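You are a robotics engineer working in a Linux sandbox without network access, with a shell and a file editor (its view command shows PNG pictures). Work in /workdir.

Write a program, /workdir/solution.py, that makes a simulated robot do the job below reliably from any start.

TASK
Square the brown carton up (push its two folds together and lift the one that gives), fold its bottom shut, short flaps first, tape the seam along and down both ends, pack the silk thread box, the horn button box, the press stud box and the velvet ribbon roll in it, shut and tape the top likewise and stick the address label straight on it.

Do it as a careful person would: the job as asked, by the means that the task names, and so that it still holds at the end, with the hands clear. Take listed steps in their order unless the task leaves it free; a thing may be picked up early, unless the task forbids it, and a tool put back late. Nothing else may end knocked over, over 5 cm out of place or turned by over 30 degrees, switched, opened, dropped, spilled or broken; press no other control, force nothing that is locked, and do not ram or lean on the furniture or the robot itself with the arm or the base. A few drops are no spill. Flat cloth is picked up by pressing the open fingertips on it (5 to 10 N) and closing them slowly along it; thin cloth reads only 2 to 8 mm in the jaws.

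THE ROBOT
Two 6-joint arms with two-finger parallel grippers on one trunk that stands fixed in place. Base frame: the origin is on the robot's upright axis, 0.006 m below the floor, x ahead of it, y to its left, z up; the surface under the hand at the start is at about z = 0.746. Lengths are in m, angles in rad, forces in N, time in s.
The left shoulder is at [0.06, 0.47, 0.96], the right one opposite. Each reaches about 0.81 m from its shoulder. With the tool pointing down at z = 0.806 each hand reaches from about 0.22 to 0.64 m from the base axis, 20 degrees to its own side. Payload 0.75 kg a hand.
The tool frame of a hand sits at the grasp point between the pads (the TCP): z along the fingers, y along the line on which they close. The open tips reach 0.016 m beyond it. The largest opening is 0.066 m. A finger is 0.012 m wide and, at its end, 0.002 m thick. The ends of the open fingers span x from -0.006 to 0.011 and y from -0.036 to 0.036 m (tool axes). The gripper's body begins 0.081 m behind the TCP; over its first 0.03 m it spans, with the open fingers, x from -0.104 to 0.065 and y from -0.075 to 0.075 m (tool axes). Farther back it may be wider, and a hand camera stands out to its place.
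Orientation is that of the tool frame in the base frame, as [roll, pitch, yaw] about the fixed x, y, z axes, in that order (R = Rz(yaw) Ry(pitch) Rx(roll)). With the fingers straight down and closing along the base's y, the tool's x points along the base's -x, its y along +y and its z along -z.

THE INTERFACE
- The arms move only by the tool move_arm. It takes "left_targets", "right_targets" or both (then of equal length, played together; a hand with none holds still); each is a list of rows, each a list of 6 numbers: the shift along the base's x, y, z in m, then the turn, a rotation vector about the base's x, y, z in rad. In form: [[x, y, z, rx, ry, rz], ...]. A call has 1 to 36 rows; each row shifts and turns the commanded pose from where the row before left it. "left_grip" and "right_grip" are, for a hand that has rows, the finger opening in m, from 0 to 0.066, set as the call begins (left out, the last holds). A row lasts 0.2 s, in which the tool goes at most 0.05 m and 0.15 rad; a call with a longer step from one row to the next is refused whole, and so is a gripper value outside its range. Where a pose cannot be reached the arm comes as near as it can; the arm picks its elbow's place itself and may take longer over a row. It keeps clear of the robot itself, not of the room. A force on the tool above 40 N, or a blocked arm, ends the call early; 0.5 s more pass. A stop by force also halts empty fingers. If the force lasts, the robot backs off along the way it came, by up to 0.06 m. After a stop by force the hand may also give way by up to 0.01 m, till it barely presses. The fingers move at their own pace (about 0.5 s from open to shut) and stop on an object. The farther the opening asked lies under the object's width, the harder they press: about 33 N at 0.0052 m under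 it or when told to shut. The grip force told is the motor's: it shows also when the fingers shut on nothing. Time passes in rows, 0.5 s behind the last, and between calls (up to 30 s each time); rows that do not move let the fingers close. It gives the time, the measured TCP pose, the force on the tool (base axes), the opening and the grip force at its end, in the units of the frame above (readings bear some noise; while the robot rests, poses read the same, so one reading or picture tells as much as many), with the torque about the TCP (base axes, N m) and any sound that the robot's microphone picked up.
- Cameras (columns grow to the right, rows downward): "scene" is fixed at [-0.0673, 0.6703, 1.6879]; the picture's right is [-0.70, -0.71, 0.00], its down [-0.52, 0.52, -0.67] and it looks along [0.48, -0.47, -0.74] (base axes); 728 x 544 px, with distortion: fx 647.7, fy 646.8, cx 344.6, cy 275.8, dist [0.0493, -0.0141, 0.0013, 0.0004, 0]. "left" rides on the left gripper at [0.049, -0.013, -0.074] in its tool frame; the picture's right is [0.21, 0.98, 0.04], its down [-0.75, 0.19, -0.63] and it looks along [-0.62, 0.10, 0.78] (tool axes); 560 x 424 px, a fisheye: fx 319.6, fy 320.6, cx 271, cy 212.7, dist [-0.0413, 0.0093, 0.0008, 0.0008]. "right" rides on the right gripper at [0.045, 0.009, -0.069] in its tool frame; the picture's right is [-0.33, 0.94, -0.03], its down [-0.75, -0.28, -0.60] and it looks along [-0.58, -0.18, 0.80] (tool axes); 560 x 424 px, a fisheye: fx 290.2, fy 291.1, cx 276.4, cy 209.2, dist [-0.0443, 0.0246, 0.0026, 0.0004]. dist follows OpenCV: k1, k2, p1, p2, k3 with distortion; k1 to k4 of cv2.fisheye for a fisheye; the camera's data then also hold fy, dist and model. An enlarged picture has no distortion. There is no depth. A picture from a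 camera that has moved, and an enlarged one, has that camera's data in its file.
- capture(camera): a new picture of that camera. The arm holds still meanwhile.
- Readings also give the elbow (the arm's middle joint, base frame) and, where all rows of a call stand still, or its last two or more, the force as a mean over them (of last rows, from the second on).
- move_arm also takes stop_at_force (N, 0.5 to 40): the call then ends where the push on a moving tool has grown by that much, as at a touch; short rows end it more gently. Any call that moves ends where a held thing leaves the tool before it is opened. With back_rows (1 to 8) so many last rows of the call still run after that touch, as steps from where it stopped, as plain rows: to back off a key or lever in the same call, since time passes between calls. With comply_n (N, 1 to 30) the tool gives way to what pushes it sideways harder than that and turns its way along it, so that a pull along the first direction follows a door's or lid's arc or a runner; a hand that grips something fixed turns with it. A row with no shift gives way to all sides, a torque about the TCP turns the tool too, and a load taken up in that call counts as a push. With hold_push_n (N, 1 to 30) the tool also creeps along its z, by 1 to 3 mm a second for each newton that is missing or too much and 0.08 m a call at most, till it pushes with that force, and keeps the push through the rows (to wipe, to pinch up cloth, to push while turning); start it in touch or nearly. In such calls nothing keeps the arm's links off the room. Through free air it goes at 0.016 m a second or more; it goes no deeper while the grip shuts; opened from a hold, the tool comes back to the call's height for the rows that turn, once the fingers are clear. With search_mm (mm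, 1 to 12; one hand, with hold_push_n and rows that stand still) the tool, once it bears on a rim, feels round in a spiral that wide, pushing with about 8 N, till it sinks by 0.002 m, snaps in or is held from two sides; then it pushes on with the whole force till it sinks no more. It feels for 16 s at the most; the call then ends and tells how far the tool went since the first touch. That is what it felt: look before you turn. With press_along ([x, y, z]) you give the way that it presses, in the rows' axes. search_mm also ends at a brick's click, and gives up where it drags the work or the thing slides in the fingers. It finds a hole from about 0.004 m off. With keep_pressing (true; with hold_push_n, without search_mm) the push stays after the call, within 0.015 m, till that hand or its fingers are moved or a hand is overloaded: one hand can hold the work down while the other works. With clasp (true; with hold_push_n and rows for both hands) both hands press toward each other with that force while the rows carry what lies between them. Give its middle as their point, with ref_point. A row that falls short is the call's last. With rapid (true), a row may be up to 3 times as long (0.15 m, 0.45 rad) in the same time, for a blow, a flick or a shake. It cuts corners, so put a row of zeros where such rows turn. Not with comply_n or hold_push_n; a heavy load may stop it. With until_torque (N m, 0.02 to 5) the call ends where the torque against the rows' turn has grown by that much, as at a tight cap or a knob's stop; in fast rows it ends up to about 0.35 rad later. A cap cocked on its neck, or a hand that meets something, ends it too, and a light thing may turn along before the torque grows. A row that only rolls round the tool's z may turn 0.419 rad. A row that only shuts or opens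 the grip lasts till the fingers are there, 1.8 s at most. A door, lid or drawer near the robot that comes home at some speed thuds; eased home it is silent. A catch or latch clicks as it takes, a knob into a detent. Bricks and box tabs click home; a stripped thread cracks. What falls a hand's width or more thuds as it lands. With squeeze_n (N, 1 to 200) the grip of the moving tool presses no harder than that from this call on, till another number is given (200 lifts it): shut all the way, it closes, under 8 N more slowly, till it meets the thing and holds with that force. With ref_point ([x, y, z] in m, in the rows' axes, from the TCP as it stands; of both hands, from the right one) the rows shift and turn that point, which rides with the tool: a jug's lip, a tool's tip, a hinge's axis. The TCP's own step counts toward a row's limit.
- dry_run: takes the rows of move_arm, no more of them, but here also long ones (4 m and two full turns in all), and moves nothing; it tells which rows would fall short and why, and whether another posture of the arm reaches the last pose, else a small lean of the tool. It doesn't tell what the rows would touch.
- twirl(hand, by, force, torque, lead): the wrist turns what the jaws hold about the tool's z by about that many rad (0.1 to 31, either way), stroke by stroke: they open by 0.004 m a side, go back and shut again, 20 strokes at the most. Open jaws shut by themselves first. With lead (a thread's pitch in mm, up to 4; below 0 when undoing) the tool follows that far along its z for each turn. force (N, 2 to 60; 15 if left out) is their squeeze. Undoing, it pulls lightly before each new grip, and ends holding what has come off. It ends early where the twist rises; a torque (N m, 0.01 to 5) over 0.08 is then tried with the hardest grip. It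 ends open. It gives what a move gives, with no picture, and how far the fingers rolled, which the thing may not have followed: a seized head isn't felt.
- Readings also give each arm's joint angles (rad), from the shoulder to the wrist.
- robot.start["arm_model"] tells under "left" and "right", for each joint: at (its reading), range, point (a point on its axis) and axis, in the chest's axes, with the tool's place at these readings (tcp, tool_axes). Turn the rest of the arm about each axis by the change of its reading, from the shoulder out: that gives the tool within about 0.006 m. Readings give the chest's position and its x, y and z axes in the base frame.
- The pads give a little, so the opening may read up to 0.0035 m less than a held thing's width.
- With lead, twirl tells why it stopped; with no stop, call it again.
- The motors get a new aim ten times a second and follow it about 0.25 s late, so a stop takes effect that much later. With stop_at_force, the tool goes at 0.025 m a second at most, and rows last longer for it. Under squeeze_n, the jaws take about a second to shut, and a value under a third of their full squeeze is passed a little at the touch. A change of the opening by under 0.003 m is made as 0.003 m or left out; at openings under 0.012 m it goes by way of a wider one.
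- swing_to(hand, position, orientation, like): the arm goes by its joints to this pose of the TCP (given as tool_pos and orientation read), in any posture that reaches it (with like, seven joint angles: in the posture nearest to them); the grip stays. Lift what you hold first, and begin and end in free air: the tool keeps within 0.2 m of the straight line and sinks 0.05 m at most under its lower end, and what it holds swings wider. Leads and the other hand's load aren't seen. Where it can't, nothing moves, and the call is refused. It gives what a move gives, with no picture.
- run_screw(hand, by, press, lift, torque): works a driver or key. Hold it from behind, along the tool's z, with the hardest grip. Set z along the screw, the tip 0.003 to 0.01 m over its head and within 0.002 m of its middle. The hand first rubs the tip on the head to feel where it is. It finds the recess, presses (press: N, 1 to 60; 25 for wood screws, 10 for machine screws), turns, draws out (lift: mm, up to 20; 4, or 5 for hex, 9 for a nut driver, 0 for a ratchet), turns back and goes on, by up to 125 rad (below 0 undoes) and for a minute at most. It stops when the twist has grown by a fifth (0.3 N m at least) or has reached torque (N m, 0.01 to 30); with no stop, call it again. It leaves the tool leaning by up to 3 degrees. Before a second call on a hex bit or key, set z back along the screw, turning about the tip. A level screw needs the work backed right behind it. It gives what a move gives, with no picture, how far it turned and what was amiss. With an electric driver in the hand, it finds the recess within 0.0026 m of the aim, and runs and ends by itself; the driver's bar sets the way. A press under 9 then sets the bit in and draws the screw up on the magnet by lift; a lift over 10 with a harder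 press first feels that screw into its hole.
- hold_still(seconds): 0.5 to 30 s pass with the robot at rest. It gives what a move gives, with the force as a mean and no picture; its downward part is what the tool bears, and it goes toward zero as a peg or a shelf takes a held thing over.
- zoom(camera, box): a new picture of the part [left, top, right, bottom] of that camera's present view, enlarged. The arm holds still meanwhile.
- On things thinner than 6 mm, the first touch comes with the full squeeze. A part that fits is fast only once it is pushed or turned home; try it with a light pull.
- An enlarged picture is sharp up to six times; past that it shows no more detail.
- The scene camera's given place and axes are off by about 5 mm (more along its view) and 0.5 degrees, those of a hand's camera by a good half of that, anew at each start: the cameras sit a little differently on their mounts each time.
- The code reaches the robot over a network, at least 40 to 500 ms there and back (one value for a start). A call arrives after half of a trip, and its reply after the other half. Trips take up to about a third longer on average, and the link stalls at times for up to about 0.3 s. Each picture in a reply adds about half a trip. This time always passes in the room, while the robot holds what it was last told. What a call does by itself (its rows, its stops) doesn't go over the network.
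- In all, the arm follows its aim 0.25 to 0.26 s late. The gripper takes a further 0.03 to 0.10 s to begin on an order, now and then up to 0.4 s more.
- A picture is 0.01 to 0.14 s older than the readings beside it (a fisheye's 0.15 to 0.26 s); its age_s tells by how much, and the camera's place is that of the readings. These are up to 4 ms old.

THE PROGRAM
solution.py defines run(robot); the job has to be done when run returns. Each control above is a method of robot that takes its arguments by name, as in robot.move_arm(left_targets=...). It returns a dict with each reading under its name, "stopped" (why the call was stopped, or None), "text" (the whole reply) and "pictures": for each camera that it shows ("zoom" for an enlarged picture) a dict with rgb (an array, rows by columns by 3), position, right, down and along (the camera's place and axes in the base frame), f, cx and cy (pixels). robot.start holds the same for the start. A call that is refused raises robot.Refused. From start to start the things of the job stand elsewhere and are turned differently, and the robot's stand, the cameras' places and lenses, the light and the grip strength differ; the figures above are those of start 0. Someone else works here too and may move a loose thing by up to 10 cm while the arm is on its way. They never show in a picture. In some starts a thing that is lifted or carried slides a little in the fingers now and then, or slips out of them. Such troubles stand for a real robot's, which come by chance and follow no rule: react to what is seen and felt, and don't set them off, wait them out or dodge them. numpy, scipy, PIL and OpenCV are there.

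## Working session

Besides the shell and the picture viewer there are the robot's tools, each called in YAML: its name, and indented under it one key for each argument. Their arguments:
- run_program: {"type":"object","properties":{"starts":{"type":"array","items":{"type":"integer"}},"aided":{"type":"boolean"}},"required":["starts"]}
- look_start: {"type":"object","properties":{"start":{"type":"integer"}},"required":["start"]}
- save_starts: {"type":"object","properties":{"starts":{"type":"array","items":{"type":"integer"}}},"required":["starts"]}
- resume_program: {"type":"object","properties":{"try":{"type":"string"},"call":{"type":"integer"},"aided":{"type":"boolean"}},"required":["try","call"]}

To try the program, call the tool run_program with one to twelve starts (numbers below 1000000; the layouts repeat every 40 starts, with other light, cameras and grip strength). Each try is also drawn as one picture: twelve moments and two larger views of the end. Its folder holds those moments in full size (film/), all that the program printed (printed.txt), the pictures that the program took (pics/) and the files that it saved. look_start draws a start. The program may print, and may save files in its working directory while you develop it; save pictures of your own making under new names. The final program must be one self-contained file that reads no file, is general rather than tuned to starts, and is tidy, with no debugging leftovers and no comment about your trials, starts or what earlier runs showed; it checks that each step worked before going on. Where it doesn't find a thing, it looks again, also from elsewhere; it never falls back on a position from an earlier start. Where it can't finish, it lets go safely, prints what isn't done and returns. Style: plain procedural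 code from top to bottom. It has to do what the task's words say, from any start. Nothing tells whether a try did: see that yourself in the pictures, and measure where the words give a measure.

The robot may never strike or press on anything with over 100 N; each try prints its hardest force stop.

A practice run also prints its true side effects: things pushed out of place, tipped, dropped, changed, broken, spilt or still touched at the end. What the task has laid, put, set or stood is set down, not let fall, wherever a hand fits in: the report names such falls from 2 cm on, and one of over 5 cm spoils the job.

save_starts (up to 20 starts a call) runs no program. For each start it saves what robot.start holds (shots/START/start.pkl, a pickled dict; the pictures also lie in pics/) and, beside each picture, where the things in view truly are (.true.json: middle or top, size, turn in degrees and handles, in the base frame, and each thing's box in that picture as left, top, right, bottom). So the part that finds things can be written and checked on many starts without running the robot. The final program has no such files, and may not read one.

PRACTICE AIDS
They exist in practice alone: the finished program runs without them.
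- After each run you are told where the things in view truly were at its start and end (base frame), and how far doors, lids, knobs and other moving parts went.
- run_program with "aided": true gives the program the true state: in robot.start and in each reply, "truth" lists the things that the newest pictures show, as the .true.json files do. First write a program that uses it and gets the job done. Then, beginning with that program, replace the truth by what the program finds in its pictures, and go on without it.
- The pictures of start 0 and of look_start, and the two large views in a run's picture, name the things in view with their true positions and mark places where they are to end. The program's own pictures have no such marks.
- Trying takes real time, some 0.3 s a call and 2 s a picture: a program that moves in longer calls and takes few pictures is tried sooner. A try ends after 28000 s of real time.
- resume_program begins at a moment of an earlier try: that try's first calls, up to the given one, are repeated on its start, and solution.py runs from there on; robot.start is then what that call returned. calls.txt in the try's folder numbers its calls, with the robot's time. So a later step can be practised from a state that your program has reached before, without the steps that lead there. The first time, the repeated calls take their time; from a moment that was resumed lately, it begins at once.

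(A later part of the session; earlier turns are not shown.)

View /workdir/pics/m.png

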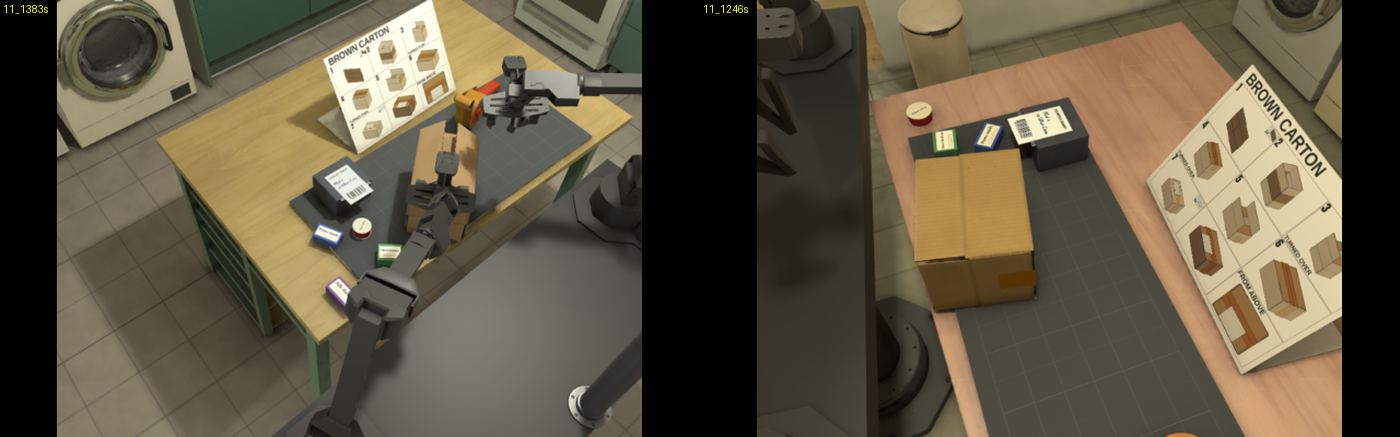

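```bash
cd /workdir && wc -l src/*.py && cat src/1_arm.py src/2_room.py
```

```text
   279 src/1_arm.py
   226 src/2_room.py
    74 src/3_things.py
   564 src/4_sight.py
  1168 src/5_job.py
  2311 total
import math
from contextlib import suppress
from itertools import groupby, product

import cv2
import numpy as np
from scipy import ndimage
from scipy.linalg import block_diag
from scipy.spatial import KDTree
from scipy.spatial.transform import Rotation

X, Y, Z = np.eye(3)
DEG = np.pi / 180
SIDES = ("left", "right")
SHOULDER = {"left": np.array([0.06, 0.47, 0.96]), "right": np.array([0.06, -0.47, 0.96])}
MIRROR = {"left": np.array([-1, 1, 1, -1, 1, -1]), "right": np.ones(6)}
UPPER, BEND, FORE, HAND = 0.30585, 0.19595, 0.3, 0.1997
LOW = np.array([-3.0, -1.75, 0.36, -3.0, -1.78, -3.0])
HIGH = np.array([3.0, 1.21, 3.05, 3.0, 2.16, 3.0])
STIFFNESS = np.array([150, 265, 227, 60, 100, 10])
TIP = np.array([0.002, 0, 0.016])

BASE = {side: (SHOULDER[side], np.eye(3)) for side in SIDES}
ZERO = {side: np.zeros(6) for side in SIDES}
S = {}


class Trouble(Exception):
    """A step can't be done, or didn't work."""


# ---------------------------------------------------------------- geometry

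def unit(v):
    v = np.asarray(v, float)
    return v / np.linalg.norm(v)


def rot(v):
    x, y, z = v
    a = math.sqrt(x * x + y * y + z * z) + 1e-12
    k = np.array([[0, -z, y], [z, 0, -x], [-y, x, 0]]) / a
    return np.eye(3) + math.sin(a) * k + (1 - math.cos(a)) * k @ k


def rotvec(m):
    return Rotation.from_matrix(m).as_rotvec()


def frame(z, x):
    """Tool axes with the fingers along z and the camera's side toward x."""
    z = unit(z)
    x = unit(x - np.dot(x, z) * z)
    return np.column_stack([x, np.cross(z, x), z])


def spin(axis, degrees):
    return rot(axis * degrees * DEG)


def tool(tilt, heading, roll):
    """Tool axes that are tilted from straight down toward a heading; at roll 0 the camera is underneath."""
    return spin(Z, heading) @ spin(Y, 180 - tilt) @ spin(Z, roll)


def heading_of(v):
    return math.atan2(v[1], v[0]) / DEG


# ---------------------------------------------------------------- arms
# A pose is (place of the fingertips' middle, tool axes). BASE and ZERO hold where each arm truly stands
# and what its joint readings lack, as far as the cameras have shown.

def chain(q, shoulder, axes):
    """Elbow, wrist, fingertips and tool axes at these joint angles."""
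    base = axes @ rot(Z * q[0])
    elbow = shoulder + base @ rot(Y * (q[1] + BEND)) @ Z * UPPER
    arm = base @ rot(Y * (q[1] + q[2]))
    wrist = elbow + arm @ Z * FORE
    m = arm @ rot(Z * q[3]) @ rot(Y * q[4]) @ rot(Z * q[5])
    return elbow, wrist, wrist + m @ (Z * HAND + TIP), m


def forward(side, q):
    return chain(q, *BASE[side])


def as_read(side, q):
    """The pose that the robot takes the hand to have at these joint angles."""
    return chain(q - ZERO[side], SHOULDER[side], np.eye(3))[2:]


def arm_angles(wrist):
    """The first three joint angles for the wrist at a place, counted from the shoulder."""
    d = np.linalg.norm(wrist)
    e = math.acos((d * d - UPPER ** 2 - FORE ** 2) / (2 * UPPER * FORE))
    lift = math.acos(wrist[2] / d) - math.atan2(FORE * math.sin(e), UPPER + FORE * math.cos(e))
    return math.atan2(wrist[1], wrist[0]), lift - BEND, e + BEND


def within_range(side, q):
    return min((q - ZERO[side] - LOW).min(), (HIGH + ZERO[side] - q).min())


def posture(side, p, m, bend=0):
    """The joint angles that reach a pose, with the wrist bent down (1), up (-1) or either way; or None."""
    shoulder, axes = BASE[side]
    wrist = (p - m @ (Z * HAND + TIP) - shoulder) @ axes
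    if not 0.05 < np.linalg.norm(wrist) < UPPER + FORE:
        return None
    q0, q1, q2 = arm_angles(wrist)
    n = (axes @ rot(Z * q0) @ rot(Y * (q1 + q2))).T @ m
    for s in [bend] if bend else (1, -1):
        q = np.array([q0, q1, q2, math.atan2(s * n[1, 2], s * n[0, 2]),
                      s * math.atan2(math.hypot(n[0, 2], n[1, 2]), n[2, 2]), math.atan2(s * n[2, 1], -s * n[2, 0])])
        if within_range(side, q) > 0:
            return q
    return None


def next_posture(side, p, m, last):
    """The joint angles for a pose that the arm comes to from others without a jump, or None.
    Where the wrist is all but straight, it goes on with the lesser twist."""
    found = []
    for bend in (np.sign(last[4]), -np.sign(last[4])):
        q = posture(side, p, m, bend)
        if q is not None and (np.abs(q - last).max() < 1.6 or abs(q[4]) + abs(last[4]) < 0.3 and np.abs(q - last).max() < 3):
            found.append(q)
            if abs(q[4]) + abs(last[4]) > 0.1:
                break
    return min(found, key=lambda q: abs(q[3]), default=None)


def joints(side):
    return np.delete(np.array(S["reply"][side + "_joint angles"], float), 2) * MIRROR[side] + ZERO[side]


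def pose(side):
    return forward(side, joints(side))[2:]


def aim(side):
    """Where the hand was last sent."""
    return S[side]["aim"]


def width(side):
    return S["reply"][side + "_grip_width"]


def reset_aim(side):
    """Take up the arm from where it stopped."""
    q, drag = joints(side), np.zeros(6)
    S[side] = dict(sent=as_read(side, q + lead(side, q, drag)), aim=pose(side), q=q, drag=drag, trim=np.zeros(6), known=False)


def lead(side, q, drag):
    """By how much the joints must be led to make up for their sag and friction."""
    r = np.linalg.norm((forward(side, q)[1] - SHOULDER[side])[:2]) - 0.45
    sag = np.array([0, 24 + 62 * r, 6.3, 0, 0, 0])
    friction = np.array([3.4, 20 + 35 * r, 9 + 10 * r, 4, 5, 4])
    return (friction * drag - sag) / 1000


def pushing(side, p, m, force):
    """The pose to aim at so that the fingertips, held up at p, push with a force."""
    q = posture(side, p, m)
    if q is None:
        return p, m
    torque = np.array([(forward(side, q + d)[2] - p) @ force for d in np.eye(6) * 1e-5]) / 1e-5
    return forward(side, np.clip(q + torque / STIFFNESS, LOW + ZERO[side] + 0.001, HIGH + ZERO[side] - 0.001))[2:]


def step_between(a, b):
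    return np.r_[(b[0] - b[1] @ TIP) - (a[0] - a[1] @ TIP), rotvec(b[1] @ a[1].T)]


def advance(side, arm, q):
    """Move an arm's aim on to these joint angles, and give the row that leads there."""
    drag = np.clip(arm["drag"] + (q - arm["q"]) / 0.002, -1, 1)
    trim = arm["trim"] * np.exp(-np.abs(q - arm["q"]).max() / 0.5)
    sent = as_read(side, np.clip(q + lead(side, q, drag) + trim, LOW - 0.04 + ZERO[side], HIGH + 0.005 + ZERO[side]))
    row = step_between(arm["sent"], sent)
    arm.update(sent=sent, aim=forward(side, q)[2:], q=q, drag=drag, trim=trim)
    return row


def drive(routes, **options):
    """Take arms through lists of joint angles."""
    arms = {s: dict(S[s]) for s in routes}
    rows = {s: [] for s in routes}
    for qs in zip(*routes.values()):
        steps = {s: advance(s, arms[s], q) for s, q in zip(routes, qs)}
        parts = 1 + int(max(max(np.linalg.norm(v[:3]) / 0.049, np.linalg.norm(v[3:]) / 0.149) for v in steps.values()))
        for s in routes:
            rows[s] += [(steps[s] / parts).tolist()] * parts
    for i in range(0, max(map(len, rows.values())), 36):
        S["reply"] = S["robot"].move_arm(**{s + "_targets": rows[s][i:i + 36] for s in routes}, **options)
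        if S["reply"]["stopped"] or "out of reach" in S["reply"]["text"]:
            for s in SIDES if S["reply"]["stopped"] else routes:
                if s in routes or s not in S["pinned"] or S["reply"][s + "_contact_force"][2] < 15:
                    reset_aim(s)
            raise Trouble(S["reply"]["stopped"] or "a hand fell short")
    for s, arm in arms.items():
        if arm["q"][4] * joints(s)[4] < -0.01:
            arm["q"] = joints(s)
    S.update(arms)


def move(left=None, right=None, step=0.025, turn=0.12, **options):
    """Take one hand or both straight through lists of poses."""
    ways = {s: [aim(s), *way] for s, way in zip(SIDES, (left, right)) if way is not None}
    routes = {s: [S[s]["q"]] for s in ways}
    for legs in zip(*(zip(way, way[1:]) for way in ways.values())):
        legs = [(p0, m0, p - p0, rotvec(m @ m0.T)) for (p0, m0), (p, m) in legs]
        n = 1 + int(max(max(np.linalg.norm(dp) / step, np.linalg.norm(dm) / turn) for _, _, dp, dm in legs))
        for (s, (p, m, dp, dm)), k in product(zip(ways, legs), np.arange(1, n + 1) / n):
            q = next_posture(s, p + k * dp, rot(k * dm) @ m, routes[s][-1])
            if q is None:
                raise Trouble(f"the {s} hand can't reach {np.round(p + k * dp, 3)}")
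            routes[s].append(q)
    drive({s: route[1:] for s, route in routes.items()}, **options)


def go(side, p, m=None, **options):
    move(**{side: [(p, aim(side)[1] if m is None else m)]}, **options)


def shift(side, by, **options):
    go(side, aim(side)[0] + by, **options)


def grip(side, opening, **options):
    move(**{side: [aim(side)] * 3, side + "_grip": opening}, **options)
    return width(side)


def settle(*sides, within=0.0025):
    """In free air, take out what is left between the aim and the reading."""
    for _ in range(2):
        off = [s for s in sides if np.linalg.norm(aim(s)[0] - pose(s)[0]) > within]
        if not off:
            return
        for s in off:
            arm = S[s]
            arm["trim"] = np.clip(arm["trim"] + arm["q"] - joints(s), -0.08, 0.08)
            arm["q"] = joints(s)
        move(**{s: [aim(s)] for s in off})


def take_up(side, q=None):
    """Swing a free hand to joint angles, or to where it is; after that its commanded pose is known."""
    q = joints(side) if q is None else q
    p, m = as_read(side, q)
    S["reply"] = S["robot"].swing_to(hand=side, position=(p - m @ TIP).tolist(),
                                     orientation=Rotation.from_matrix(m).as_euler("xyz").tolist(),
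                                     like=np.insert((q - ZERO[side]) * MIRROR[side], 2, 0).tolist())
    reset_aim(side)
    if S["reply"]["stopped"]:
        raise Trouble(S["reply"]["stopped"])
    S[side].update(sent=(p, m), aim=forward(side, q)[2:], drag=np.array([0, 1, 0.6, 0, 0, 0]), known=True)


def pin(side, p, m, force):
    """Press down on a spot, and keep pressing."""
    way = [] if side in S["pinned"] else [(p, m)]
    S["pinned"][side] = p, m
    move(**{side: way + [pushing(side, p, m, -Z * force)]}, step=0.008)


def unpin(side):
    p, m = S["pinned"].pop(side)
    move(**{side: [(p, m), (p + Z * 0.018, m), (p + Z * 0.025 - m[:, 2] * 0.03, m)]}, step=0.008)


def wait(seconds):
    while seconds > 0:
        S["reply"] = S["robot"].hold_still(seconds=float(np.clip(seconds, 0.5, 30)))
        seconds -= 30


# ---------------------------------------------------------------- room to move
# A block is (middle, axes, half sizes). S["room"] names lists of blocks; S["held"] has those in each hand.

def block(o, m, low, high):
    """A block from two corners, in mm along the axes m from o."""
    low, high = np.array(low) / 1000, np.array(high) / 1000
    return o + m @ (low + high) / 2, m, (high - low) / 2


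def moved(blocks, p, m):
    return [(p + m @ c, m @ k, half) for c, k, half in blocks]


STAND = [block(np.zeros(3), np.eye(3), *corners) for corners in (
    ((-300, -610, 775), (182, 610, 820)), ((-290, -50, 820), (-180, 50, 1600)),
    ((0, 415, 820), (115, 525, 960)), ((0, -525, 820), (115, -415, 960)),
    ((0, 415, 820), (148, 525, 885)), ((0, -525, 820), (148, -415, 885)))]
BODY = [block(-TIP, np.eye(3), *corners) for corners in (
    ((-26, -76, -98), (30, 76, -73)), ((-34, -25, -185), (25, 25, -98)), ((-110, -25, -137), (-34, 25, -93)),
    ((30, -28, -92), (68, 28, -62)), ((-45, -45, -245), (45, 45, -180)))]
FINGER = np.array([(x, y, z) for z, xs, ys in (
    (16, (-4, 8), (0, 2)), (0, (-8, 12), (1, 9)), (-15, (-13, 17), (2, 16)), (-30, (-19, 24), (4, 23)),
    (-45, (-24, 35), (6, 27)), (-60, (-16, 26), (6, 27))) for x in xs for y in ys]) / 1000 - TIP
FINGER = np.vstack([FINGER, (FINGER[4:] + FINGER[:-4]) / 2])


def fingers(opening):
    finger = FINGER + Y * opening / 2
    return np.vstack([finger, finger * [1, -1, 1]])


def forearm(side, q):
    return block(forward(side, q)[0], rot(Z * q[0]) @ rot(Y * (q[1] + q[2])), (-35, -40, -30), (35, 40, 300))


def upper_arm(side, q):
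    return block(SHOULDER[side], rot(Z * q[0]) @ rot(Y * q[1]), (-35, -45, -40), (35, 45, 340))


def arm_blocks(side, q, opening):
    wide = opening * 500
    jaws = [block(-TIP, np.eye(3), (low, -thick - wide, back), (high, thick + wide, front))
            for low, high, thick, back, front in ((-24, 35, 27, -73, -28), (-16, 20, 19, -28, -5), (-7, 11, 8, -5, 16))]
    return moved(BODY + jaws + S["held"][side], *forward(side, q)[2:]) + [forearm(side, q)]


def distance(points, blocks):
    """The least distance of points from blocks; below zero inside one."""
    if not blocks or not len(points):
        return 1.0
    c, m, half = (np.array(v) for v in zip(*blocks))
    d = np.abs((points - c[:, None]) @ m) - half[:, None]
    deep = d.max(-1).min()
    return deep if deep < 0 else math.sqrt((np.maximum(d, 0) ** 2).sum(-1).min())


def apart(some, others):
    """The least gap between two lists of blocks, by their separating axes; below zero if they overlap."""
    if not some or not others:
        return 1.0
    c, m, a = (np.array(v)[:, None] for v in zip(*some))
    d, k, b = (np.array(v)[None] for v in zip(*others))
    r, t = m.swapaxes(2, 3) @ k, m.swapaxes(2, 3) @ (d - c)[..., None]
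    a, b, s = a[..., None], b[:, :, None], np.abs(r) + 1e-6
    u, v = [1, 2, 0], [2, 0, 1]
    faces = np.maximum(np.abs(t) - a - (s * b).sum(3, keepdims=True),
                       np.abs((t * r).sum(2, keepdims=True)) - b - (s * a).sum(2, keepdims=True))
    edges = (np.abs(t[:, :, v] * r[:, :, u] - t[:, :, u] * r[:, :, v]) - a[:, :, u] * s[:, :, v] - a[:, :, v] * s[:, :, u]
             - b[..., u] * s[..., v] - b[..., v] * s[..., u]) / np.sqrt(np.maximum(1 - r * r, 1e-16))
    return np.maximum(faces, edges).max((2, 3)).min()


def other(side):
    return SIDES[side == "left"]


def blocks_but(*names):
    return [b for name, blocks in S["room"].items() if name not in names for b in blocks]


def clearance(side, q, opening, touch=(), skip=(), near=(), beside=()):
    """The room round an arm. Its fingers and load may meet what touch names and the blocks near;
    beside are the other arm's blocks."""
    p, m = forward(side, q)[2:]
    tips, body, load = p + fingers(opening) @ m.T, [*moved(BODY, p, m), forearm(side, q)], moved(S["held"][side], p, m)
    untouched, robot = blocks_but(*touch, *skip), [(c, k, half + 0.01) for c, k, half in (*STAND, *beside)]
    return min(distance(tips, untouched + robot), apart(load, untouched + robot), apart(body, [*blocks_but(*skip), *near, *robot]),
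               apart(body[:4] + load, [upper_arm(side, q)]))


def slack(side, q):
    """How far the joints are from their ends and the wrist from straight, as a length to compare with a clearance."""
    return min(within_range(side, q), abs(q[4]) - 0.1) * 0.1


def postures(side, poses):
    """The least slack and the joint angles along poses. The wrist bends the way that takes less turning, if it can."""
    found = [(-1.0, [])]
    for bend in (1, -1):
        qs = []
        for at in poses:
            q = next_posture(side, *at, qs[-1]) if qs else posture(side, *at, bend)
            if q is None:
                break
            qs.append(q)
        else:
            found.append((min(slack(side, q) if q[4] * bend > 0 else -0.01 for q in qs), qs))
    return max(found, key=lambda f: min(f[0], 0.02) - 0.0001 * sum(abs(q[3]) for q in f[1][:1]))


def margin(side, poses, opening=0.0, near=None, **options):
    """The least room that an arm has along poses; below zero if it can't go there."""
    least, qs = postures(side, poses)
    for q, blocks in zip(qs, near or [()] * len(qs)):
        least = min(least, clearance(side, q, opening, near=blocks, **options))
        if least < -0.005:
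            break
    return least


def resting(side):
    """The blocks of an arm where it is."""
    return arm_blocks(side, joints(side), width(side))


def choose(what, options, score, enough=0.015, least=0.002):
    """The first option that leaves enough room, or else the one that leaves most."""
    best, most = None, least
    for option in options:
        room = score(option)
        if room > most:
            best, most = option, room
        if room >= enough:
            break
    if best is None:
        raise Trouble(f"there is no room to {what}")
    return best


def choose_pair(what, options, way, score, opening=0.0, enough=0.015):
    """An option for each hand, such that both have room and their ways keep apart."""
    good = {}
    for side in SIDES:
        good[side] = []
        for option in options[side]:
            room = min(score(side, option), enough)
            if room > 0:
                good[side].append((room, option, postures(side, way(side, option))[1]))
            if sum(found[0] >= enough for found in good[side]) >= 25:
                break

    def together(pair):
        left, right = pair
        apart = min(clearance("left", a, 0.0, skip=S["room"], beside=arm_blocks("right", b, opening))
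                    for a, b in zip(left[2], right[2]))
        return min(left[0], right[0], apart)

    ranked = [list(enumerate(sorted(good[side], key=lambda found: -found[0])[:25])) for side in SIDES]
    pairs = sorted(product(*ranked), key=lambda pair: pair[0][0] + pair[1][0])
    left, right = choose(what, ((a[1], b[1]) for a, b in pairs), together, enough)
    return {"left": left[1], "right": right[1]}


def hold(side, name=None, blocks=(), at=None):
    """Note what a hand carries, from its blocks in the room while the hand is at a pose."""
    p, m = at or pose(side)
    S["load"][side], S["held"][side] = name, moved(blocks, -m.T @ p, m.T)


def travel(side, way, opening=None):
    """Go through free air to the first of some poses, by a detour if the direct line is too tight."""
    if not S[side]["known"]:
        with suppress(S["robot"].Refused):
            take_up(side)
    ahead = postures(side, way)[1] or postures(side, way[:1])[1]
    if not ahead:
        raise Trouble(f"the {side} hand can't reach {np.round(way[0][0], 3)}")
    start, end = S[side]["q"], ahead[0]
    beside = resting(other(side))
    wide = max(width(side), opening or 0)
    ends = [(q, clearance(side, q, wide, beside=beside) - 0.004) for q in (start, end)]

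    def route(vias):
        stops = [start]
        for q in (*vias, end):
            if q[4] * stops[-1][4] < 0:
                straight = q + (stops[-1] - q) * q[4] / (q[4] - stops[-1][4])
                stops += [straight + np.eye(6)[4] * math.copysign(0.2, bend) for bend in (-q[4], q[4])]
            stops.append(q)
        return [q for a, b in zip(stops, stops[1:]) for q in np.linspace(a, b, int(np.abs(b - a).max() / 0.08) + 2)[1:]]

    def spare(qs):
        least = 1.0
        for q in qs[::3] + qs[1::3] + qs[2::3]:
            wanted = min(0.035, *(room + 0.04 * np.abs(q - e).max() for e, room in ends))
            least = min(least, clearance(side, q, wide, beside=beside) - wanted)
            if least < -0.015:
                break
        return least

    def raised(q, by):
        wrist = forward(side, q)[1] - SHOULDER[side] + Z * by
        return np.r_[arm_angles(wrist * min(1, 0.56 / np.linalg.norm(wrist))), q[3:]]

    def detours():
        yield []
        for by in (0.05, 0.1, 0.17, 0.25, 0.35):
            yield [raised((start + end) / 2, by)]
            yield [raised(start, by), raised(end, by)]
        random = np.random.default_rng(0)
        for spread in np.linspace(0.2, 0.9, 200):
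            vias = [np.clip(raised(q, 0.12) + random.normal(0, spread, 6) * [0.5, 0.5, 0.5, 1, 0.6, 1], LOW + 0.15, HIGH - 0.15)
                    for q in (start, end)]
            if all(abs(q[4]) > 0.2 for q in vias):
                yield vias

    qs = choose(f"move the {side} hand", map(route, detours()), spare, enough=0, least=-0.015)
    # The wrist passes through straight by its bend alone; a swing does that more surely than rows.
    for _, part in groupby([q for q in qs[:-1] if abs(q[4]) > 0.15] + qs[-1:], lambda q: q[4] > 0):
        part = list(part)
        if part[0][4] * S[side]["q"][4] < 0:
            with suppress(S["robot"].Refused):
                take_up(side, part[0])
        drive({side: part}, **({} if opening is None else {side + "_grip": opening}))
```

```bash
cd /workdir && sed -n 1,560p src/5_job.py
```

```text
# ---------------------------------------------------------------- picking and putting

def is_shut():
    """Whether the long flaps lie down. If so, all four are taken to lie flat, as the tape's edges mislead the cameras."""
    if min(S["flaps"][::2]) > 63:
        note_flaps(dict.fromkeys(range(4), 90))
    return min(S["flaps"][::2]) > 63


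def see_carton():
    rest("right", "left")
    find_carton(*SIDES)


def dragging(p, m, places):
    """The poses of a hand that goes along with the carton from the first of its places through the others."""
    o, k = places[0]
    return [(c + axes @ k.T @ (p - o), axes @ k.T @ m) for c, axes in places]


def slide(spot, places):
    """Press the right hand's open fingertips on a spot of the carton, and drag it through places and,
    as it lags, a little beyond."""
    def ways():
        for tilt, roll in product((10, 25, 40, -5), (0, 180)):
            way = dragging(spot, tool(tilt, heading_of(spot - SHOULDER["right"]), roll), places)
            (p, m), by = way[-1], way[-1][0] - spot
            beyond = p + by * 0.01 / max(0.01, np.linalg.norm(by)), rot(0.3 * rotvec(m @ way[0][1].T)) @ m
            pressed = [(np.r_[p[:2], pushing("right", p, m, -Z * 8)[0][2]], m) for p, m in (*way, beyond)]
            yield [(spot + Z * 0.03, way[0][1]), *pressed, (p + Z * 0.03, m)]

    way = choose("slide the carton", ways(), lambda way: margin("right", way, 0.066, touch=("board",), skip=CARTON))
    travel("right", way, 0.066)
    settle("right")
    move(right=way[1:], step=0.008, turn=0.04)


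def tow(places):
    """Take the open carton by a flap, and drag it through places."""
    def ways():
        for i, *option in product((2, 3, 1, 0), (0, 0.04, -0.04), (0, 25, -25, 50, -50), (1, -1)):
            start, at, *_ = pinch_way(i, option, 0)
            yield [start, *dragging(*at, places)], FLAPS[i]

    way, _ = choose("drag the carton", ways(), lambda both: min(postures("right", both[0])[0], margin("right", both[0][:2], 0.036, skip=both[1:])))
    pinch({"right": way})
    move(right=way[2:], step=0.008, turn=0.04)
    release({"right": way})


def centre_carton():
    """Find the standing carton, and bring it back to the work place if it has strayed."""
    for _ in range(3):
        see_carton()
        (c, k), (goal, axes) = S["carton"], S["place"]
        if np.linalg.norm((c - goal)[:2]) < 0.03 and abs(heading_of(k[:, 0] @ axes)) < 8:
            return
        places = [(c, k), (np.r_[goal[:2], c[2]], axes)]
        if is_shut():
            slide(c + Z * LID, places)
        elif min(S["flaps"]) < 40:
            tow(places)
        else:
            return
        note_carton(*places[-1], S["flaps"], S["shear"])
    see_carton()


def nip(side):
    """Shut the jaws on a flap."""
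    if grip(side, 0.0, squeeze_n=200) < 0.0008:
        raise Trouble("a flap was missed")


def grasps(name, most=90):
    """Poses in which to take one of the goods, the upright ones first; most limits their lean."""
    c, k, half = S["room"][name][0]
    turns = range(0, 360, 30) if "roll" in name else (0, 180)
    leans = sorted((abs(pitch) + 2 * abs(bank), pitch, bank) for pitch, bank in product(range(-40, 41, 10), range(-24, 25, 8)))
    for (_, pitch, bank), turn in product([lean for lean in leans if lean[0] <= most], turns):
        m = k @ spin(Z, turn) @ spin(X, bank) @ spin(Y, 180 + pitch)
        yield c + Z * (half[2] - 0.007) + m[:, 2] * (0.007 + half[1] * math.sin(abs(bank) * DEG) / 2), m


def in_jaws(name, at):
    """The block of one of the goods once the jaws have squared it to themselves."""
    c, k, half = S["room"][name][0]
    across = at[1][:, 1]
    along = unit(np.cross(across, Z))
    return c, np.column_stack([along, across, np.cross(along, across)]), half


def from_above(p, m):
    return [(p - m[:, 2] * 0.03 + Z * 0.04, m), (p - m[:, 2] * 0.03, m), (p, m)]


def grasp_margin(side, name, at):
    way = from_above(*at)
    lifted = [(c + p - at[0], k, half) for c, k, half in S["room"].get(name, []) for p, _ in way]
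    return min(margin(side, way, 0.066, touch=("board", name)), apart(lifted, blocks_but("board", "walls", "feeder", *GOODS)))


def handy(side, name, most=90):
    return any(grasp_margin(side, name, at) > 0.008 for at in grasps(name, most))


def lowered(side, spot, m):
    """The pose, with these tool axes, in which what the hand holds comes down on a spot."""
    c, k, half = S["held"][side][0]
    return spot + Z * (np.abs((m @ k)[2]) @ half) - m @ c, m


def pick(side, name):
    """Take one of the goods, looking at it again from just above."""
    rest(other(side))
    for _ in range(4):
        at = choose(f"take the {name}", grasps(name), lambda at: grasp_margin(side, name, at), 0.008)
        travel(side, from_above(*at), 0.066)
        before = S["room"][name][0]
        find_good(name, side)
        c, k, half = S["room"][name][0]
        if np.linalg.norm(c - before[0]) > 0.015:
            continue
        at = min(grasps(name), key=lambda new: np.abs(new[1] - at[1]).sum())
        travel(side, from_above(*at))
        go(side, *from_above(*at)[1])
        settle(side)
        go(side, *at, step=0.008)
        if abs(grip(side, 0.0, squeeze_n=12) - 2 * half[1]) < 0.008:
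            hold(side, name, [in_jaws(name, at)], at)
            del S["room"][name]
            return move(**{side: from_above(*at)[1::-1]}, step=0.012)
        grip(side, 0.066)
        go(side, *from_above(*at)[0])
    raise Trouble(f"the {name} can't be gripped")


def let_go(side, name):
    """Open the jaws a little, and note that what they held now stands under them."""
    c, k, half = moved(S["held"][side], *pose(side))[0]
    hold(side)
    S["room"][name] = [(ground(c) + Z * half[2], spin(Z, heading_of(k[:, 0])), half)]
    grip(side, min(0.066, width(side) + 0.012))


def free_places(name, half, spots, tests):
    """The spots and axes where one of the goods would lie free and pass a test, those for the earlier tests first."""
    for suits, spot, turn in product(tests, spots, range(0, 180, 30)):
        room = S["room"]
        S["room"] = {**room, name: [(spot + Z * half[2], spin(Z, turn), half)]}
        fits = apart(S["room"][name], blocks_but(name, "board")) > 0.02 and suits()
        S["room"] = room
        if fits:
            yield spot, spin(Z, turn)


def set_down(side, name, spots, *tests):
    """Put what a hand holds on the first of these spots where it passes a test."""
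    _, axes, half = S["held"][side][0]
    leans = sorted(product(range(-20, 21, 10), repeat=2), key=np.linalg.norm)[:21]
    options = (lowered(side, spot, k @ spin(Z, back) @ spin(X, bank) @ spin(Y, pitch) @ axes.T)
               for spot, k in free_places(name, half, spots, tests) for (pitch, bank), back in product(leans, (0, 180)))
    p, m = choose(f"set the {name} down", options, lambda at: grasp_margin(side, name, at), 0.008)
    travel(side, [(p + Z * 0.05, m), (p, m)])
    go(side, p - Z * 0.002, step=0.01)
    let_go(side, name)
    move(**{side: from_above(p, m)[1::-1]}, step=0.015)


def board_spots(cost, step=0.02):
    """Places all over the board and on the table by its left end, the cheapest first."""
    o, b = S["board"]
    return sorted((ground(o + b @ [x, y, 0]) for x, y in product(np.arange(-0.145, 0.15, step), [*np.arange(-0.385, 0.4, step), 0.49])), key=cost)


def hand_over(side, name):
    """Bring one of the goods to where the other hand can take it; others that take up that place are moved first."""
    def reach(good):
        return np.linalg.norm((S["room"][good][0][0] - SHOULDER["right"])[:2])

    spots = board_spots(lambda p: max(np.linalg.norm(p - SHOULDER[side]) - 0.03, np.linalg.norm(p - SHOULDER[other(side)])))[:250]
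    tests = [lambda most=most: handy(other(side), name, most) and handy(side, name, most) for most in (16, 36)]
    for good in sorted(set(GOODS) & set(S["room"]) - {name}, key=reach):
        if not any(free_places(name, S["room"][name][0][2], spots, tests)) and handy("left", good):
            move_aside(good, lambda: reach(good) > 0.73, lambda: reach(good) > 0.66)
    pick(side, name)
    set_down(side, name, spots, *tests)


def move_aside(name, *tests):
    """Put one of the goods where it is not in the way."""
    if not handy("left", name):
        hand_over("right", name)
    was = S["room"][name][0][0]
    pick("left", name)
    set_down("left", name, board_spots(lambda p: np.linalg.norm(p - was) + 0.8 * np.linalg.norm(p - SHOULDER["left"])), *tests)


# ---------------------------------------------------------------- squaring up

def fold_shifts(angle, front):
    """How far the left and the right fold have moved once the carton is opened to an angle
    and its lower long wall is raised to another."""
    end, front = (angle - front) * DEG, front * DEG
    return (np.array([0, 0, 0.21 * math.sin(front)]),
            np.array([0, 0.36 - 0.21 * math.cos(front) - 0.15 * math.cos(end), 0.15 * math.sin(end) - 0.0055]))


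def left_fold_way(flat, option):
    """The left hand's poses: over its fold, beside it, on the board, pushing, lifted, and leaning away."""
    o, k = flat
    x, tilt, away, turn, roll = option
    return [(o + k @ [x, y, z], k @ tool(lean, -90 + turn, roll)) for y, z, lean in (
        (0.04, 0.09, tilt), (0.016, 0.02, tilt), (0.016, 0, tilt), (-0.008, 0, tilt), (-0.004, 0.2, tilt),
        (0.04, 0.13, away - 6), (0.03, 0.05, away))]


def left_fold_margin(flat, option, skip=()):
    return margin("left", left_fold_way(flat, option), touch=("board", "walls"), skip=skip)


def left_fold_options(tilt):
    return [(x, tilt, away, turn, roll) for turn, x, roll, away in product((0, 15, -15, 30), (-0.025, 0, -0.04, 0.025), (180, 0), (44, 39, 34))]


def right_fold_ways(o, k):
    """Ways for the right hand: over its fold, on the board, and lifting."""
    for tilt, turn, x, roll in product((25, 20, 30), (0, -15, 15, -30), (-0.025, -0.04), (180, 0)):
        lifted = [Y * 0.016 + fold_shifts(*angles)[1] for angles in ((60, 10), (137, 66))]
        yield [(o + k @ (by + [x, -0.378, 0]), k @ tool(tilt, 90 + turn, roll)) for by in (Z * 0.09, Z * 0, *lifted)]


def right_fold_margin(way):
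    return margin("right", way, touch=("board",), skip=("walls", *GOODS))


def opened(o, k):
    """The middle and axes of the flat carton once it is squared up."""
    return o + k @ [0, -HALF[1], HALF[0] + CARD / 2], k @ spin(Y, -90)


def standing_ways(c, k, shear):
    """Ways for the right hand to the lying carton's upper bottom flap, and with it to over the work place."""
    goal, goal_axes = S["place"]
    turn = rotvec(goal_axes @ k.T)
    p = c + k @ [HALF[0] * math.cos(shear * DEG), 0, HINGE[0] + FLAP - 0.02]
    for pitch, yaw, sign in product((9, 18), (0, 15, 30, -15), (1, -1)):
        z = k @ spin(X, yaw) @ spin(Y, pitch) @ -Z
        m = frame(z, sign * np.cross(z, Z))
        way = [(p - z * 0.045, m), (p, m)]
        for part in np.linspace(0, 1, 10):
            turned = rot(turn * part)
            middle = c + (goal - goal_axes[:, 1] * 0.03 - c) * part
            middle[2] = S["board"][0][2] + np.abs(turned @ k)[2] @ tube_block(c, k)[2] + 0.03
            way.append((middle + turned @ (p - c), turned @ frame(z * [1, 1, 0], m[:, 0])))
        over, m = way[-1]
        yield way + [(over + goal_axes[:, 1] * 0.03 + Z * 0.005, spin(goal_axes[:, 1], -12) @ m)]


def standing_margin(way):
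    return margin("right", way, 0.04, skip=("walls",))


def flat_place():
    """Where the flat carton lies, if it can be squared up there; else the nearest place where it can with some to spare.
    Also gives the left hand's tilt: the more it tilts, the higher it meets the fold and the harder it has to push."""
    def suits(*flat):
        return (apart([block(*flat, (-126, -362, 0), (126, 0, 150))], STAND + S["room"]["feeder"] + S["room"]["gun"]) > 0.015
                and any(left_fold_margin(flat, option, GOODS) > 0.008 for option in left_fold_options(tilt))
                and any(right_fold_margin(way) > 0.005 for way in right_fold_ways(*flat))
                and any(standing_margin(way) > 0.003 for way in standing_ways(*opened(*flat), 0)))

    o, b = S["board"]
    places = [(o + b @ [x, y, 0], b @ spin(Z, turn)) for x, y, turn in
              product(np.arange(-0.12, 0.05, 0.015), np.arange(0.12, 0.35, 0.015), (0, 8, -8, 16))]
    places.sort(key=lambda at: np.linalg.norm(at[0] - S["flat"][0]) + 0.1 * np.linalg.norm(at[1] - S["flat"][1]))
    for tilt in (23, 26, 30):
        if suits(*S["flat"]):
            return S["flat"], tilt
        for p, k in places:
            if all(suits(p + k @ by * 0.012, k) for by in (X - Y, Y, -X, 0 * X)):
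                return (p, k), tilt
    raise Trouble("there is no place to square the carton up")


def flat_way(goal):
    """Places of the flat carton on its way to a goal. It passes the feeder on the near side."""
    (o, k), x = S["flat"], S["board"][1][:, 0]
    return [(o, k), (o + x * min((goal[0] - o) @ x, 0), goal[1]), goal]


def make_room(goal, tilt):
    """Move goods that are in the way of the flat carton, of the left hand at its fold, or of the work place."""
    def in_way(option):
        return [name for name in GOODS if left_fold_margin(goal, option, set(GOODS) - {name}) < 0.006]

    def off_way(name, gap=0.035):
        return apart(S["room"][name], [tube_block(*S["place"])]) > gap and apart(S["room"][name], [flat_block(*at) for at in way]) > 0.012

    way = flat_way(goal) if goal is not S["flat"] else []
    option = min((option for option in left_fold_options(tilt) if left_fold_margin(goal, option, GOODS) > 0.008), key=lambda option: len(in_way(option)))
    hand = arm_blocks("left", posture("left", *left_fold_way(goal, option)[2]), 0)
    for name in GOODS:
        if name in in_way(option) or not off_way(name):
            move_aside(name, lambda: off_way(name, 0.06) and apart(S["room"][name], hand) > 0.02
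                       and left_fold_margin(goal, option, set(S["room"]) - {name}) > 0.008)


def square_up():
    """Push the two folds together, lift the right one and crease the walls beyond square.
    The fingertips have to meet the folds halfway up: the left ones do so from the board, the right ones from just above it."""
    o, k = flat = S["flat"]
    y = k[:, 1]
    option = choose("reach the left fold", left_fold_options(S["tilt"]), lambda option: left_fold_margin(flat, option), 0.01)
    ways = {"left": left_fold_way(flat, option),
            "right": choose("reach the right fold", right_fold_ways(o, k), right_fold_margin, 0.01)}
    (left, left_axes), (right, right_axes), away = ways["left"][2], ways["right"][1], ways["left"][-1]
    for side in SIDES:
        travel(side, ways[side], 0.0)
    (find_lying if S["lifted"] else find_flat)()
    if np.linalg.norm(S["flat"][0] - o) > 0.008 or np.linalg.norm(aim("right")[0] - right) > 0.1:
        raise Trouble("the flat carton has been moved")
    move([(left + Z * 0.02, left_axes)], [(right + Z * 0.02, right_axes)])
    move([(left - Z * 0.005, left_axes)], [(right - Z * 0.001, right_axes)], step=0.004)
    left[2], floor = pose("left")[0][2] - 0.003, pose("right")[0][2]
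    line = unit((left - right) * [1, 1, 0])
    lean = rotvec(away[1] @ left_axes.T)

    def span():
        return np.linalg.norm(pose("left")[0] - pose("right")[0])

    def level(side, p, m, force):
        return np.r_[pushing(side, p, m, force)[0][:2], p[2]], m

    def push(*stages, step=0.006):
        """Go through stages of opening angle, angle of the lower wall, force, shift to the left and lean of the left hand."""
        fine = [stage for a, b in zip(stages, stages[1:]) for stage in np.linspace(a, b, 7)[1:]]
        move([level("left", left + y * (by - 0.012) + k @ fold_shifts(a, front)[0], rot(lean * part) @ left_axes, -line * min(force, 7))
              for a, front, force, by, part in fine],
             [level("right", right + y * (by + 0.012) + k @ fold_shifts(a, front)[1], right_axes, line * force)
              for a, front, force, by, _ in fine], step=step)

    for force, up in ((12, 0.004), (18, 0.004), (23, 0.004), (28, 0.0055), (32, 0.003)):
        right[2] = floor + up
        move([(left, left_axes)], [(right + y * 0.004, right_axes)], step=0.004)
        settle("right", within=0.001)
        push((2, 0, 0, 0, 0), (2, 0, force, 0, 0), step=0.004)
        flat_span = span()
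        push((2, 0, force, 0, 0), (6, 0, force, 0, 0), (14, 0, min(force, 18), 0, 0), (30, 0, 10, 0, 0))
        if span() < flat_span - 0.007:
            break
        push((30, 0, 10, 0, 0), (2, 0, 10, 0, 0))
    else:
        push((2, 0, 10, 0, 0), (2, 0, -6, 0, 0))
        raise Trouble("neither fold gives")
    S["lifted"], S["room"]["walls"] = True, [tube_block(*opened(o, k))]
    push((30, 0, 8, 0, 0), (66, 14, 4, 0, 0))
    push((66, 14, 4, 0, 0), (100, 36, 4, 0, 0), (137, 66, 4, 0, 0), step=0.012)
    wait(10)
    push((137, 66, 4, 0, 0), (126, 54, 4, 0.036, 0), (114, 38, 3, 0.026, 0.7), (104, 14, 2, 0, 1), step=0.012)
    go("left", *away, step=0.005)
    shift("right", -y * 0.04, step=0.005)
    move([(away[0] + Z * 0.06 + y * 0.02, away[1])], [(aim("right")[0] + Z * 0.05 - y * 0.03, right_axes)])


def work_place():
    """Where the carton is to stand: on the board, clear of gun and feeder, and handy for both arms."""
    o, b = S["board"]
    for spot in board_spots(lambda p: np.linalg.norm((p[:2] - [0.39, -0.175]) * [1.2, 1]), 0.01):
        c = spot + Z * (HINGE[0] + FLAP)
        ray = c - SHOULDER["right"]
        k = spin(Z, heading_of(ray) + np.interp(np.linalg.norm(ray[:2]), [0.4, 0.45, 0.48], [0, -7, -11]))
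        if ((c - o) @ b)[0] > -0.1 and apart([tube_block(c, k)], S["room"]["gun"] + S["room"]["feeder"] + S["room"]["label"]) > 0.075:
            return c, k
    raise Trouble("there is no place for the carton")


def stand_up(c, k, shear):
    """Take the lying carton by its upper bottom flap and stand it on its top flaps at the work place.
    A short drag over the board at the end pulls it square."""
    S["room"]["walls"] = [tube_block(c, k)]
    way = choose("stand the carton up", standing_ways(c, k, shear), standing_margin)
    travel("right", way, 0.04)
    settle("right")
    go("right", *way[1], step=0.01)
    nip("right")
    hold("right", "carton")
    move(right=way[2:-1], step=0.012)
    settle("right")
    hold("right")
    note_carton(*S["place"], [0] * 4)
    shift("right", -Z * 0.04, step=0.006)
    shift("right", S["place"][1][:, 1] * 0.03, step=0.005)
    grip("right", 0.036)
    go("right", *way[-1])


# ---------------------------------------------------------------- flaps

def sweep(i, goal):
    return np.linspace(S["flaps"][i] + (-22 if goal > 0 else 38), goal, 9)


def push_way(i, option, goal, reach):
    """The poses in which a fingertip comes down beside a flap and pushes it in to an angle."""
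    c, k = S["carton"]
    offset, m = option
    points = []
    for angle in sweep(i, goal):
        hinge, axes = flap_frame(c, k, i, angle)
        points.append(hinge + axes @ [math.copysign(0.005, goal), 0, np.interp(abs(angle), [20, 80], [0.06, reach])] + offset)
    return [(p, m) for p in (np.r_[points[0][:2], c[2] + LID + FLAP + 0.025], *points)]


def push_margin(side, i, option, goal, reach, **options):
    flap = [[flap_block(*S["carton"], i, sorted((a, goal, S["flaps"][i]))[1])] for a in (S["flaps"][i], *sweep(i, goal))]
    return margin(side, push_way(i, option, goal, reach), near=flap, skip=FLAPS[i:i + 1], **options)


def slanting(headings, offset=(0, 0)):
    k = S["carton"][1]
    return [(k[:, :2] @ offset, k @ tool(tilt, heading, roll)) for tilt, heading, roll in
            product((35, 45, 25, 55, 65, 15, 75), headings, (0, 180, 90, -90))]


def upright():
    k = S["carton"][1]
    return [(k[:, 0] * across, k @ spin(Y, pitch) @ spin(X, bank) @ frame(-Z, sign * X)) for bank, pitch, across, sign in
            product((0, 10, -10, 20), (10, -10, 20, -20, 0), (-0.03, -0.015, -0.045, 0, 0.02, 0.035), (1, -1))]


def way_back(way):
    return way[-2:3:-2] + way[:1]


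def push_flap(side, i, options, goal, reach):
    """Push a flap to an angle while the other hand holds the carton, and stay there. Gives the way back."""
    option = choose(f"push the {FLAPS[i]}", options, lambda option: push_margin(
        side, i, option, goal, reach, touch=() if i % 2 else CARTON, beside=resting(other(side))))
    way = push_way(i, option, goal, reach)
    travel(side, way, 0.0)
    move(**{side: way[1:]}, step=0.012)
    return way_back(way)


def bend_short_flaps(goal):
    """Push both short flaps at once, so that the carton stays where it is."""
    index = {"left": 1, "right": 3}

    def way(side, option):
        return push_way(index[side], option, goal, 0.045)

    plan = choose_pair("bend the short flaps", {"left": slanting((-90, -110, -70, -130, -50)), "right": slanting((90, 70, 110, 50))}, way,
                       lambda side, option: push_margin(side, index[side], option, goal, 0.045, touch=CARTON if goal > 0 else ()))
    ways = {side: way(side, plan[side]) for side in SIDES}
    for side in SIDES[::-1]:
        travel(side, ways[side], 0.0)
    move(**{side: ways[side][1:2] for side in SIDES})
    move(**{side: ways[side][2:] for side in SIDES})
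    wait(6)
    move(**{side: way_back(ways[side]) for side in SIDES})
    note_flaps({i: 0.53 * goal for i in index.values()})


def pinch_way(i, option, goal):
    """The poses in which a hand comes to a flap's edge, takes it by its faces and turns it to an angle."""
    along, pitch, sign = option
    poses = []
    for angle in np.linspace(S["flaps"][i], goal, 9):
        hinge, axes = flap_frame(*S["carton"], i, angle)
        z = axes @ spin(X, -pitch) @ -Z
        poses.append((hinge + axes @ [0, along, FLAP - 0.024], frame(z, sign * np.cross(z, axes[:, 0]))))
    return [drawn_back(*poses[0]), *poses]


def drawn_back(p, m):
    return p - m[:, 2] * 0.06, m


def pinch(ways):
    """Take flaps by their faces, at the start of these ways."""
    for side in sorted(ways, reverse=True):
        travel(side, ways[side], 0.036)
    settle(*ways)
    move(**{side: way[1:2] for side, way in ways.items()}, step=0.012)
    for side in ways:
        nip(side)


def release(ways):
    """Let go of flaps at the end of these ways."""
    move(**{side: way[-1:] for side, way in ways.items()}, turn=0.07)
    for side in ways:
        grip(side, 0.02)
    move(**{side: [drawn_back(*way[-1])] for side, way in ways.items()}, step=0.015)


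def crease(i):
    """Take a short flap by its faces and crease it inward."""
    options = product((60, 56, 52, 48, 44), product((0, 0.02, -0.02, 0.035, -0.035), (0, 10, -10, 20, -20), (1, -1)))
    goal, option = choose(f"crease the {FLAPS[i]}", options, lambda both: margin(
        "right", pinch_way(i, both[1], both[0]), 0.02, skip=FLAPS[i:i + 1]), 0.004)
    way = pinch_way(i, option, goal)
    pinch({"right": way})
    move(right=way[2:], turn=0.07)
    wait(10)
    release({"right": pinch_way(i, option, 0.55 * goal)})
    note_flaps({i: 0.5 * goal})


def hold_seam():
    """Bring the far flap down beside the near one, and pin both with the open left hand."""
    c, k = S["carton"]
    hold_down(([(c + k @ [x, y - 0.0006 * abs(turn), LID + z], k @ tool(tilt, -90 + turn, roll))
                for x, z in ((0.032, 0.08), (0.028, 0.045), (0.008, 0.025), (0, 0))]
               for y, turn, tilt, roll in product((0.078, 0.085), (0, 12, -12, 24, -24), (35, 45, 55, 25), (0, 180))),
              0.066, resting("right"), 16)


def fold_shut():
    """Fold the short flaps in, then the long ones over them, and leave the left hand pressing on the seam.
    A long flap jams on short ones that stand up, so one of those is creased far in and the other held down
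    till the first long flap lies over both."""
    option = choose("fold the far flap", product((0.083,), (70, 60, 80, 50), (1, -1)),
                    lambda option: margin("left", pinch_way(0, option, 60), 0.02, skip=FLAPS[:2], touch=("walls",)), 0.01)
    pinch({"left": pinch_way(0, option, 60)})
    if min(S["flaps"][1::2]) < 80 or S["flaps"][0] < 25:
        back = push_flap("right", 1, upright(), 145, 0.038)
        wait(10)
        move(right=back)
        note_flaps({1: 82})
        back = push_flap("right", 3, slanting((90, 70, 110, 50), (-0.02, 0)), 105, 0.05)
        move(left=pinch_way(0, option, 60)[2:], turn=0.07)
        wait(5)
        move(left=pinch_way(0, option, 34)[-1:], turn=0.07)
        move(right=back)
    move(left=pinch_way(0, option, 34)[-1:], turn=0.07)
    note_flaps({0: 33, 1: 86, 3: 86})
    back = push_flap("right", 2, slanting((70, 45, 90, 20), (0, 0.033)), 105, 0.045)
    note_carton(S["carton"][0] + (pose("left")[0] - aim("left")[0]) * [1, 1, 0], S["carton"][1], [33, 90, 90, 90])
    release({"left": pinch_way(0, option, 34)})
    hold_seam()
    move(right=back[-1:])
    note_flaps({0: 90})


# ---------------------------------------------------------------- taping

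def hold_down(ways, opening, beside, force):
    """Pin the carton with the left hand, by the first of these ways that is clear of the blocks beside."""
    way = choose("hold the carton down", ways, lambda way: margin("left", way, opening, touch=CARTON, beside=beside))
    travel("left", way, opening)
    settle("left")
    move(left=way[1:], step=0.008)
    pin("left", *way[-1], force)


def gun_way(gun, turn):
```

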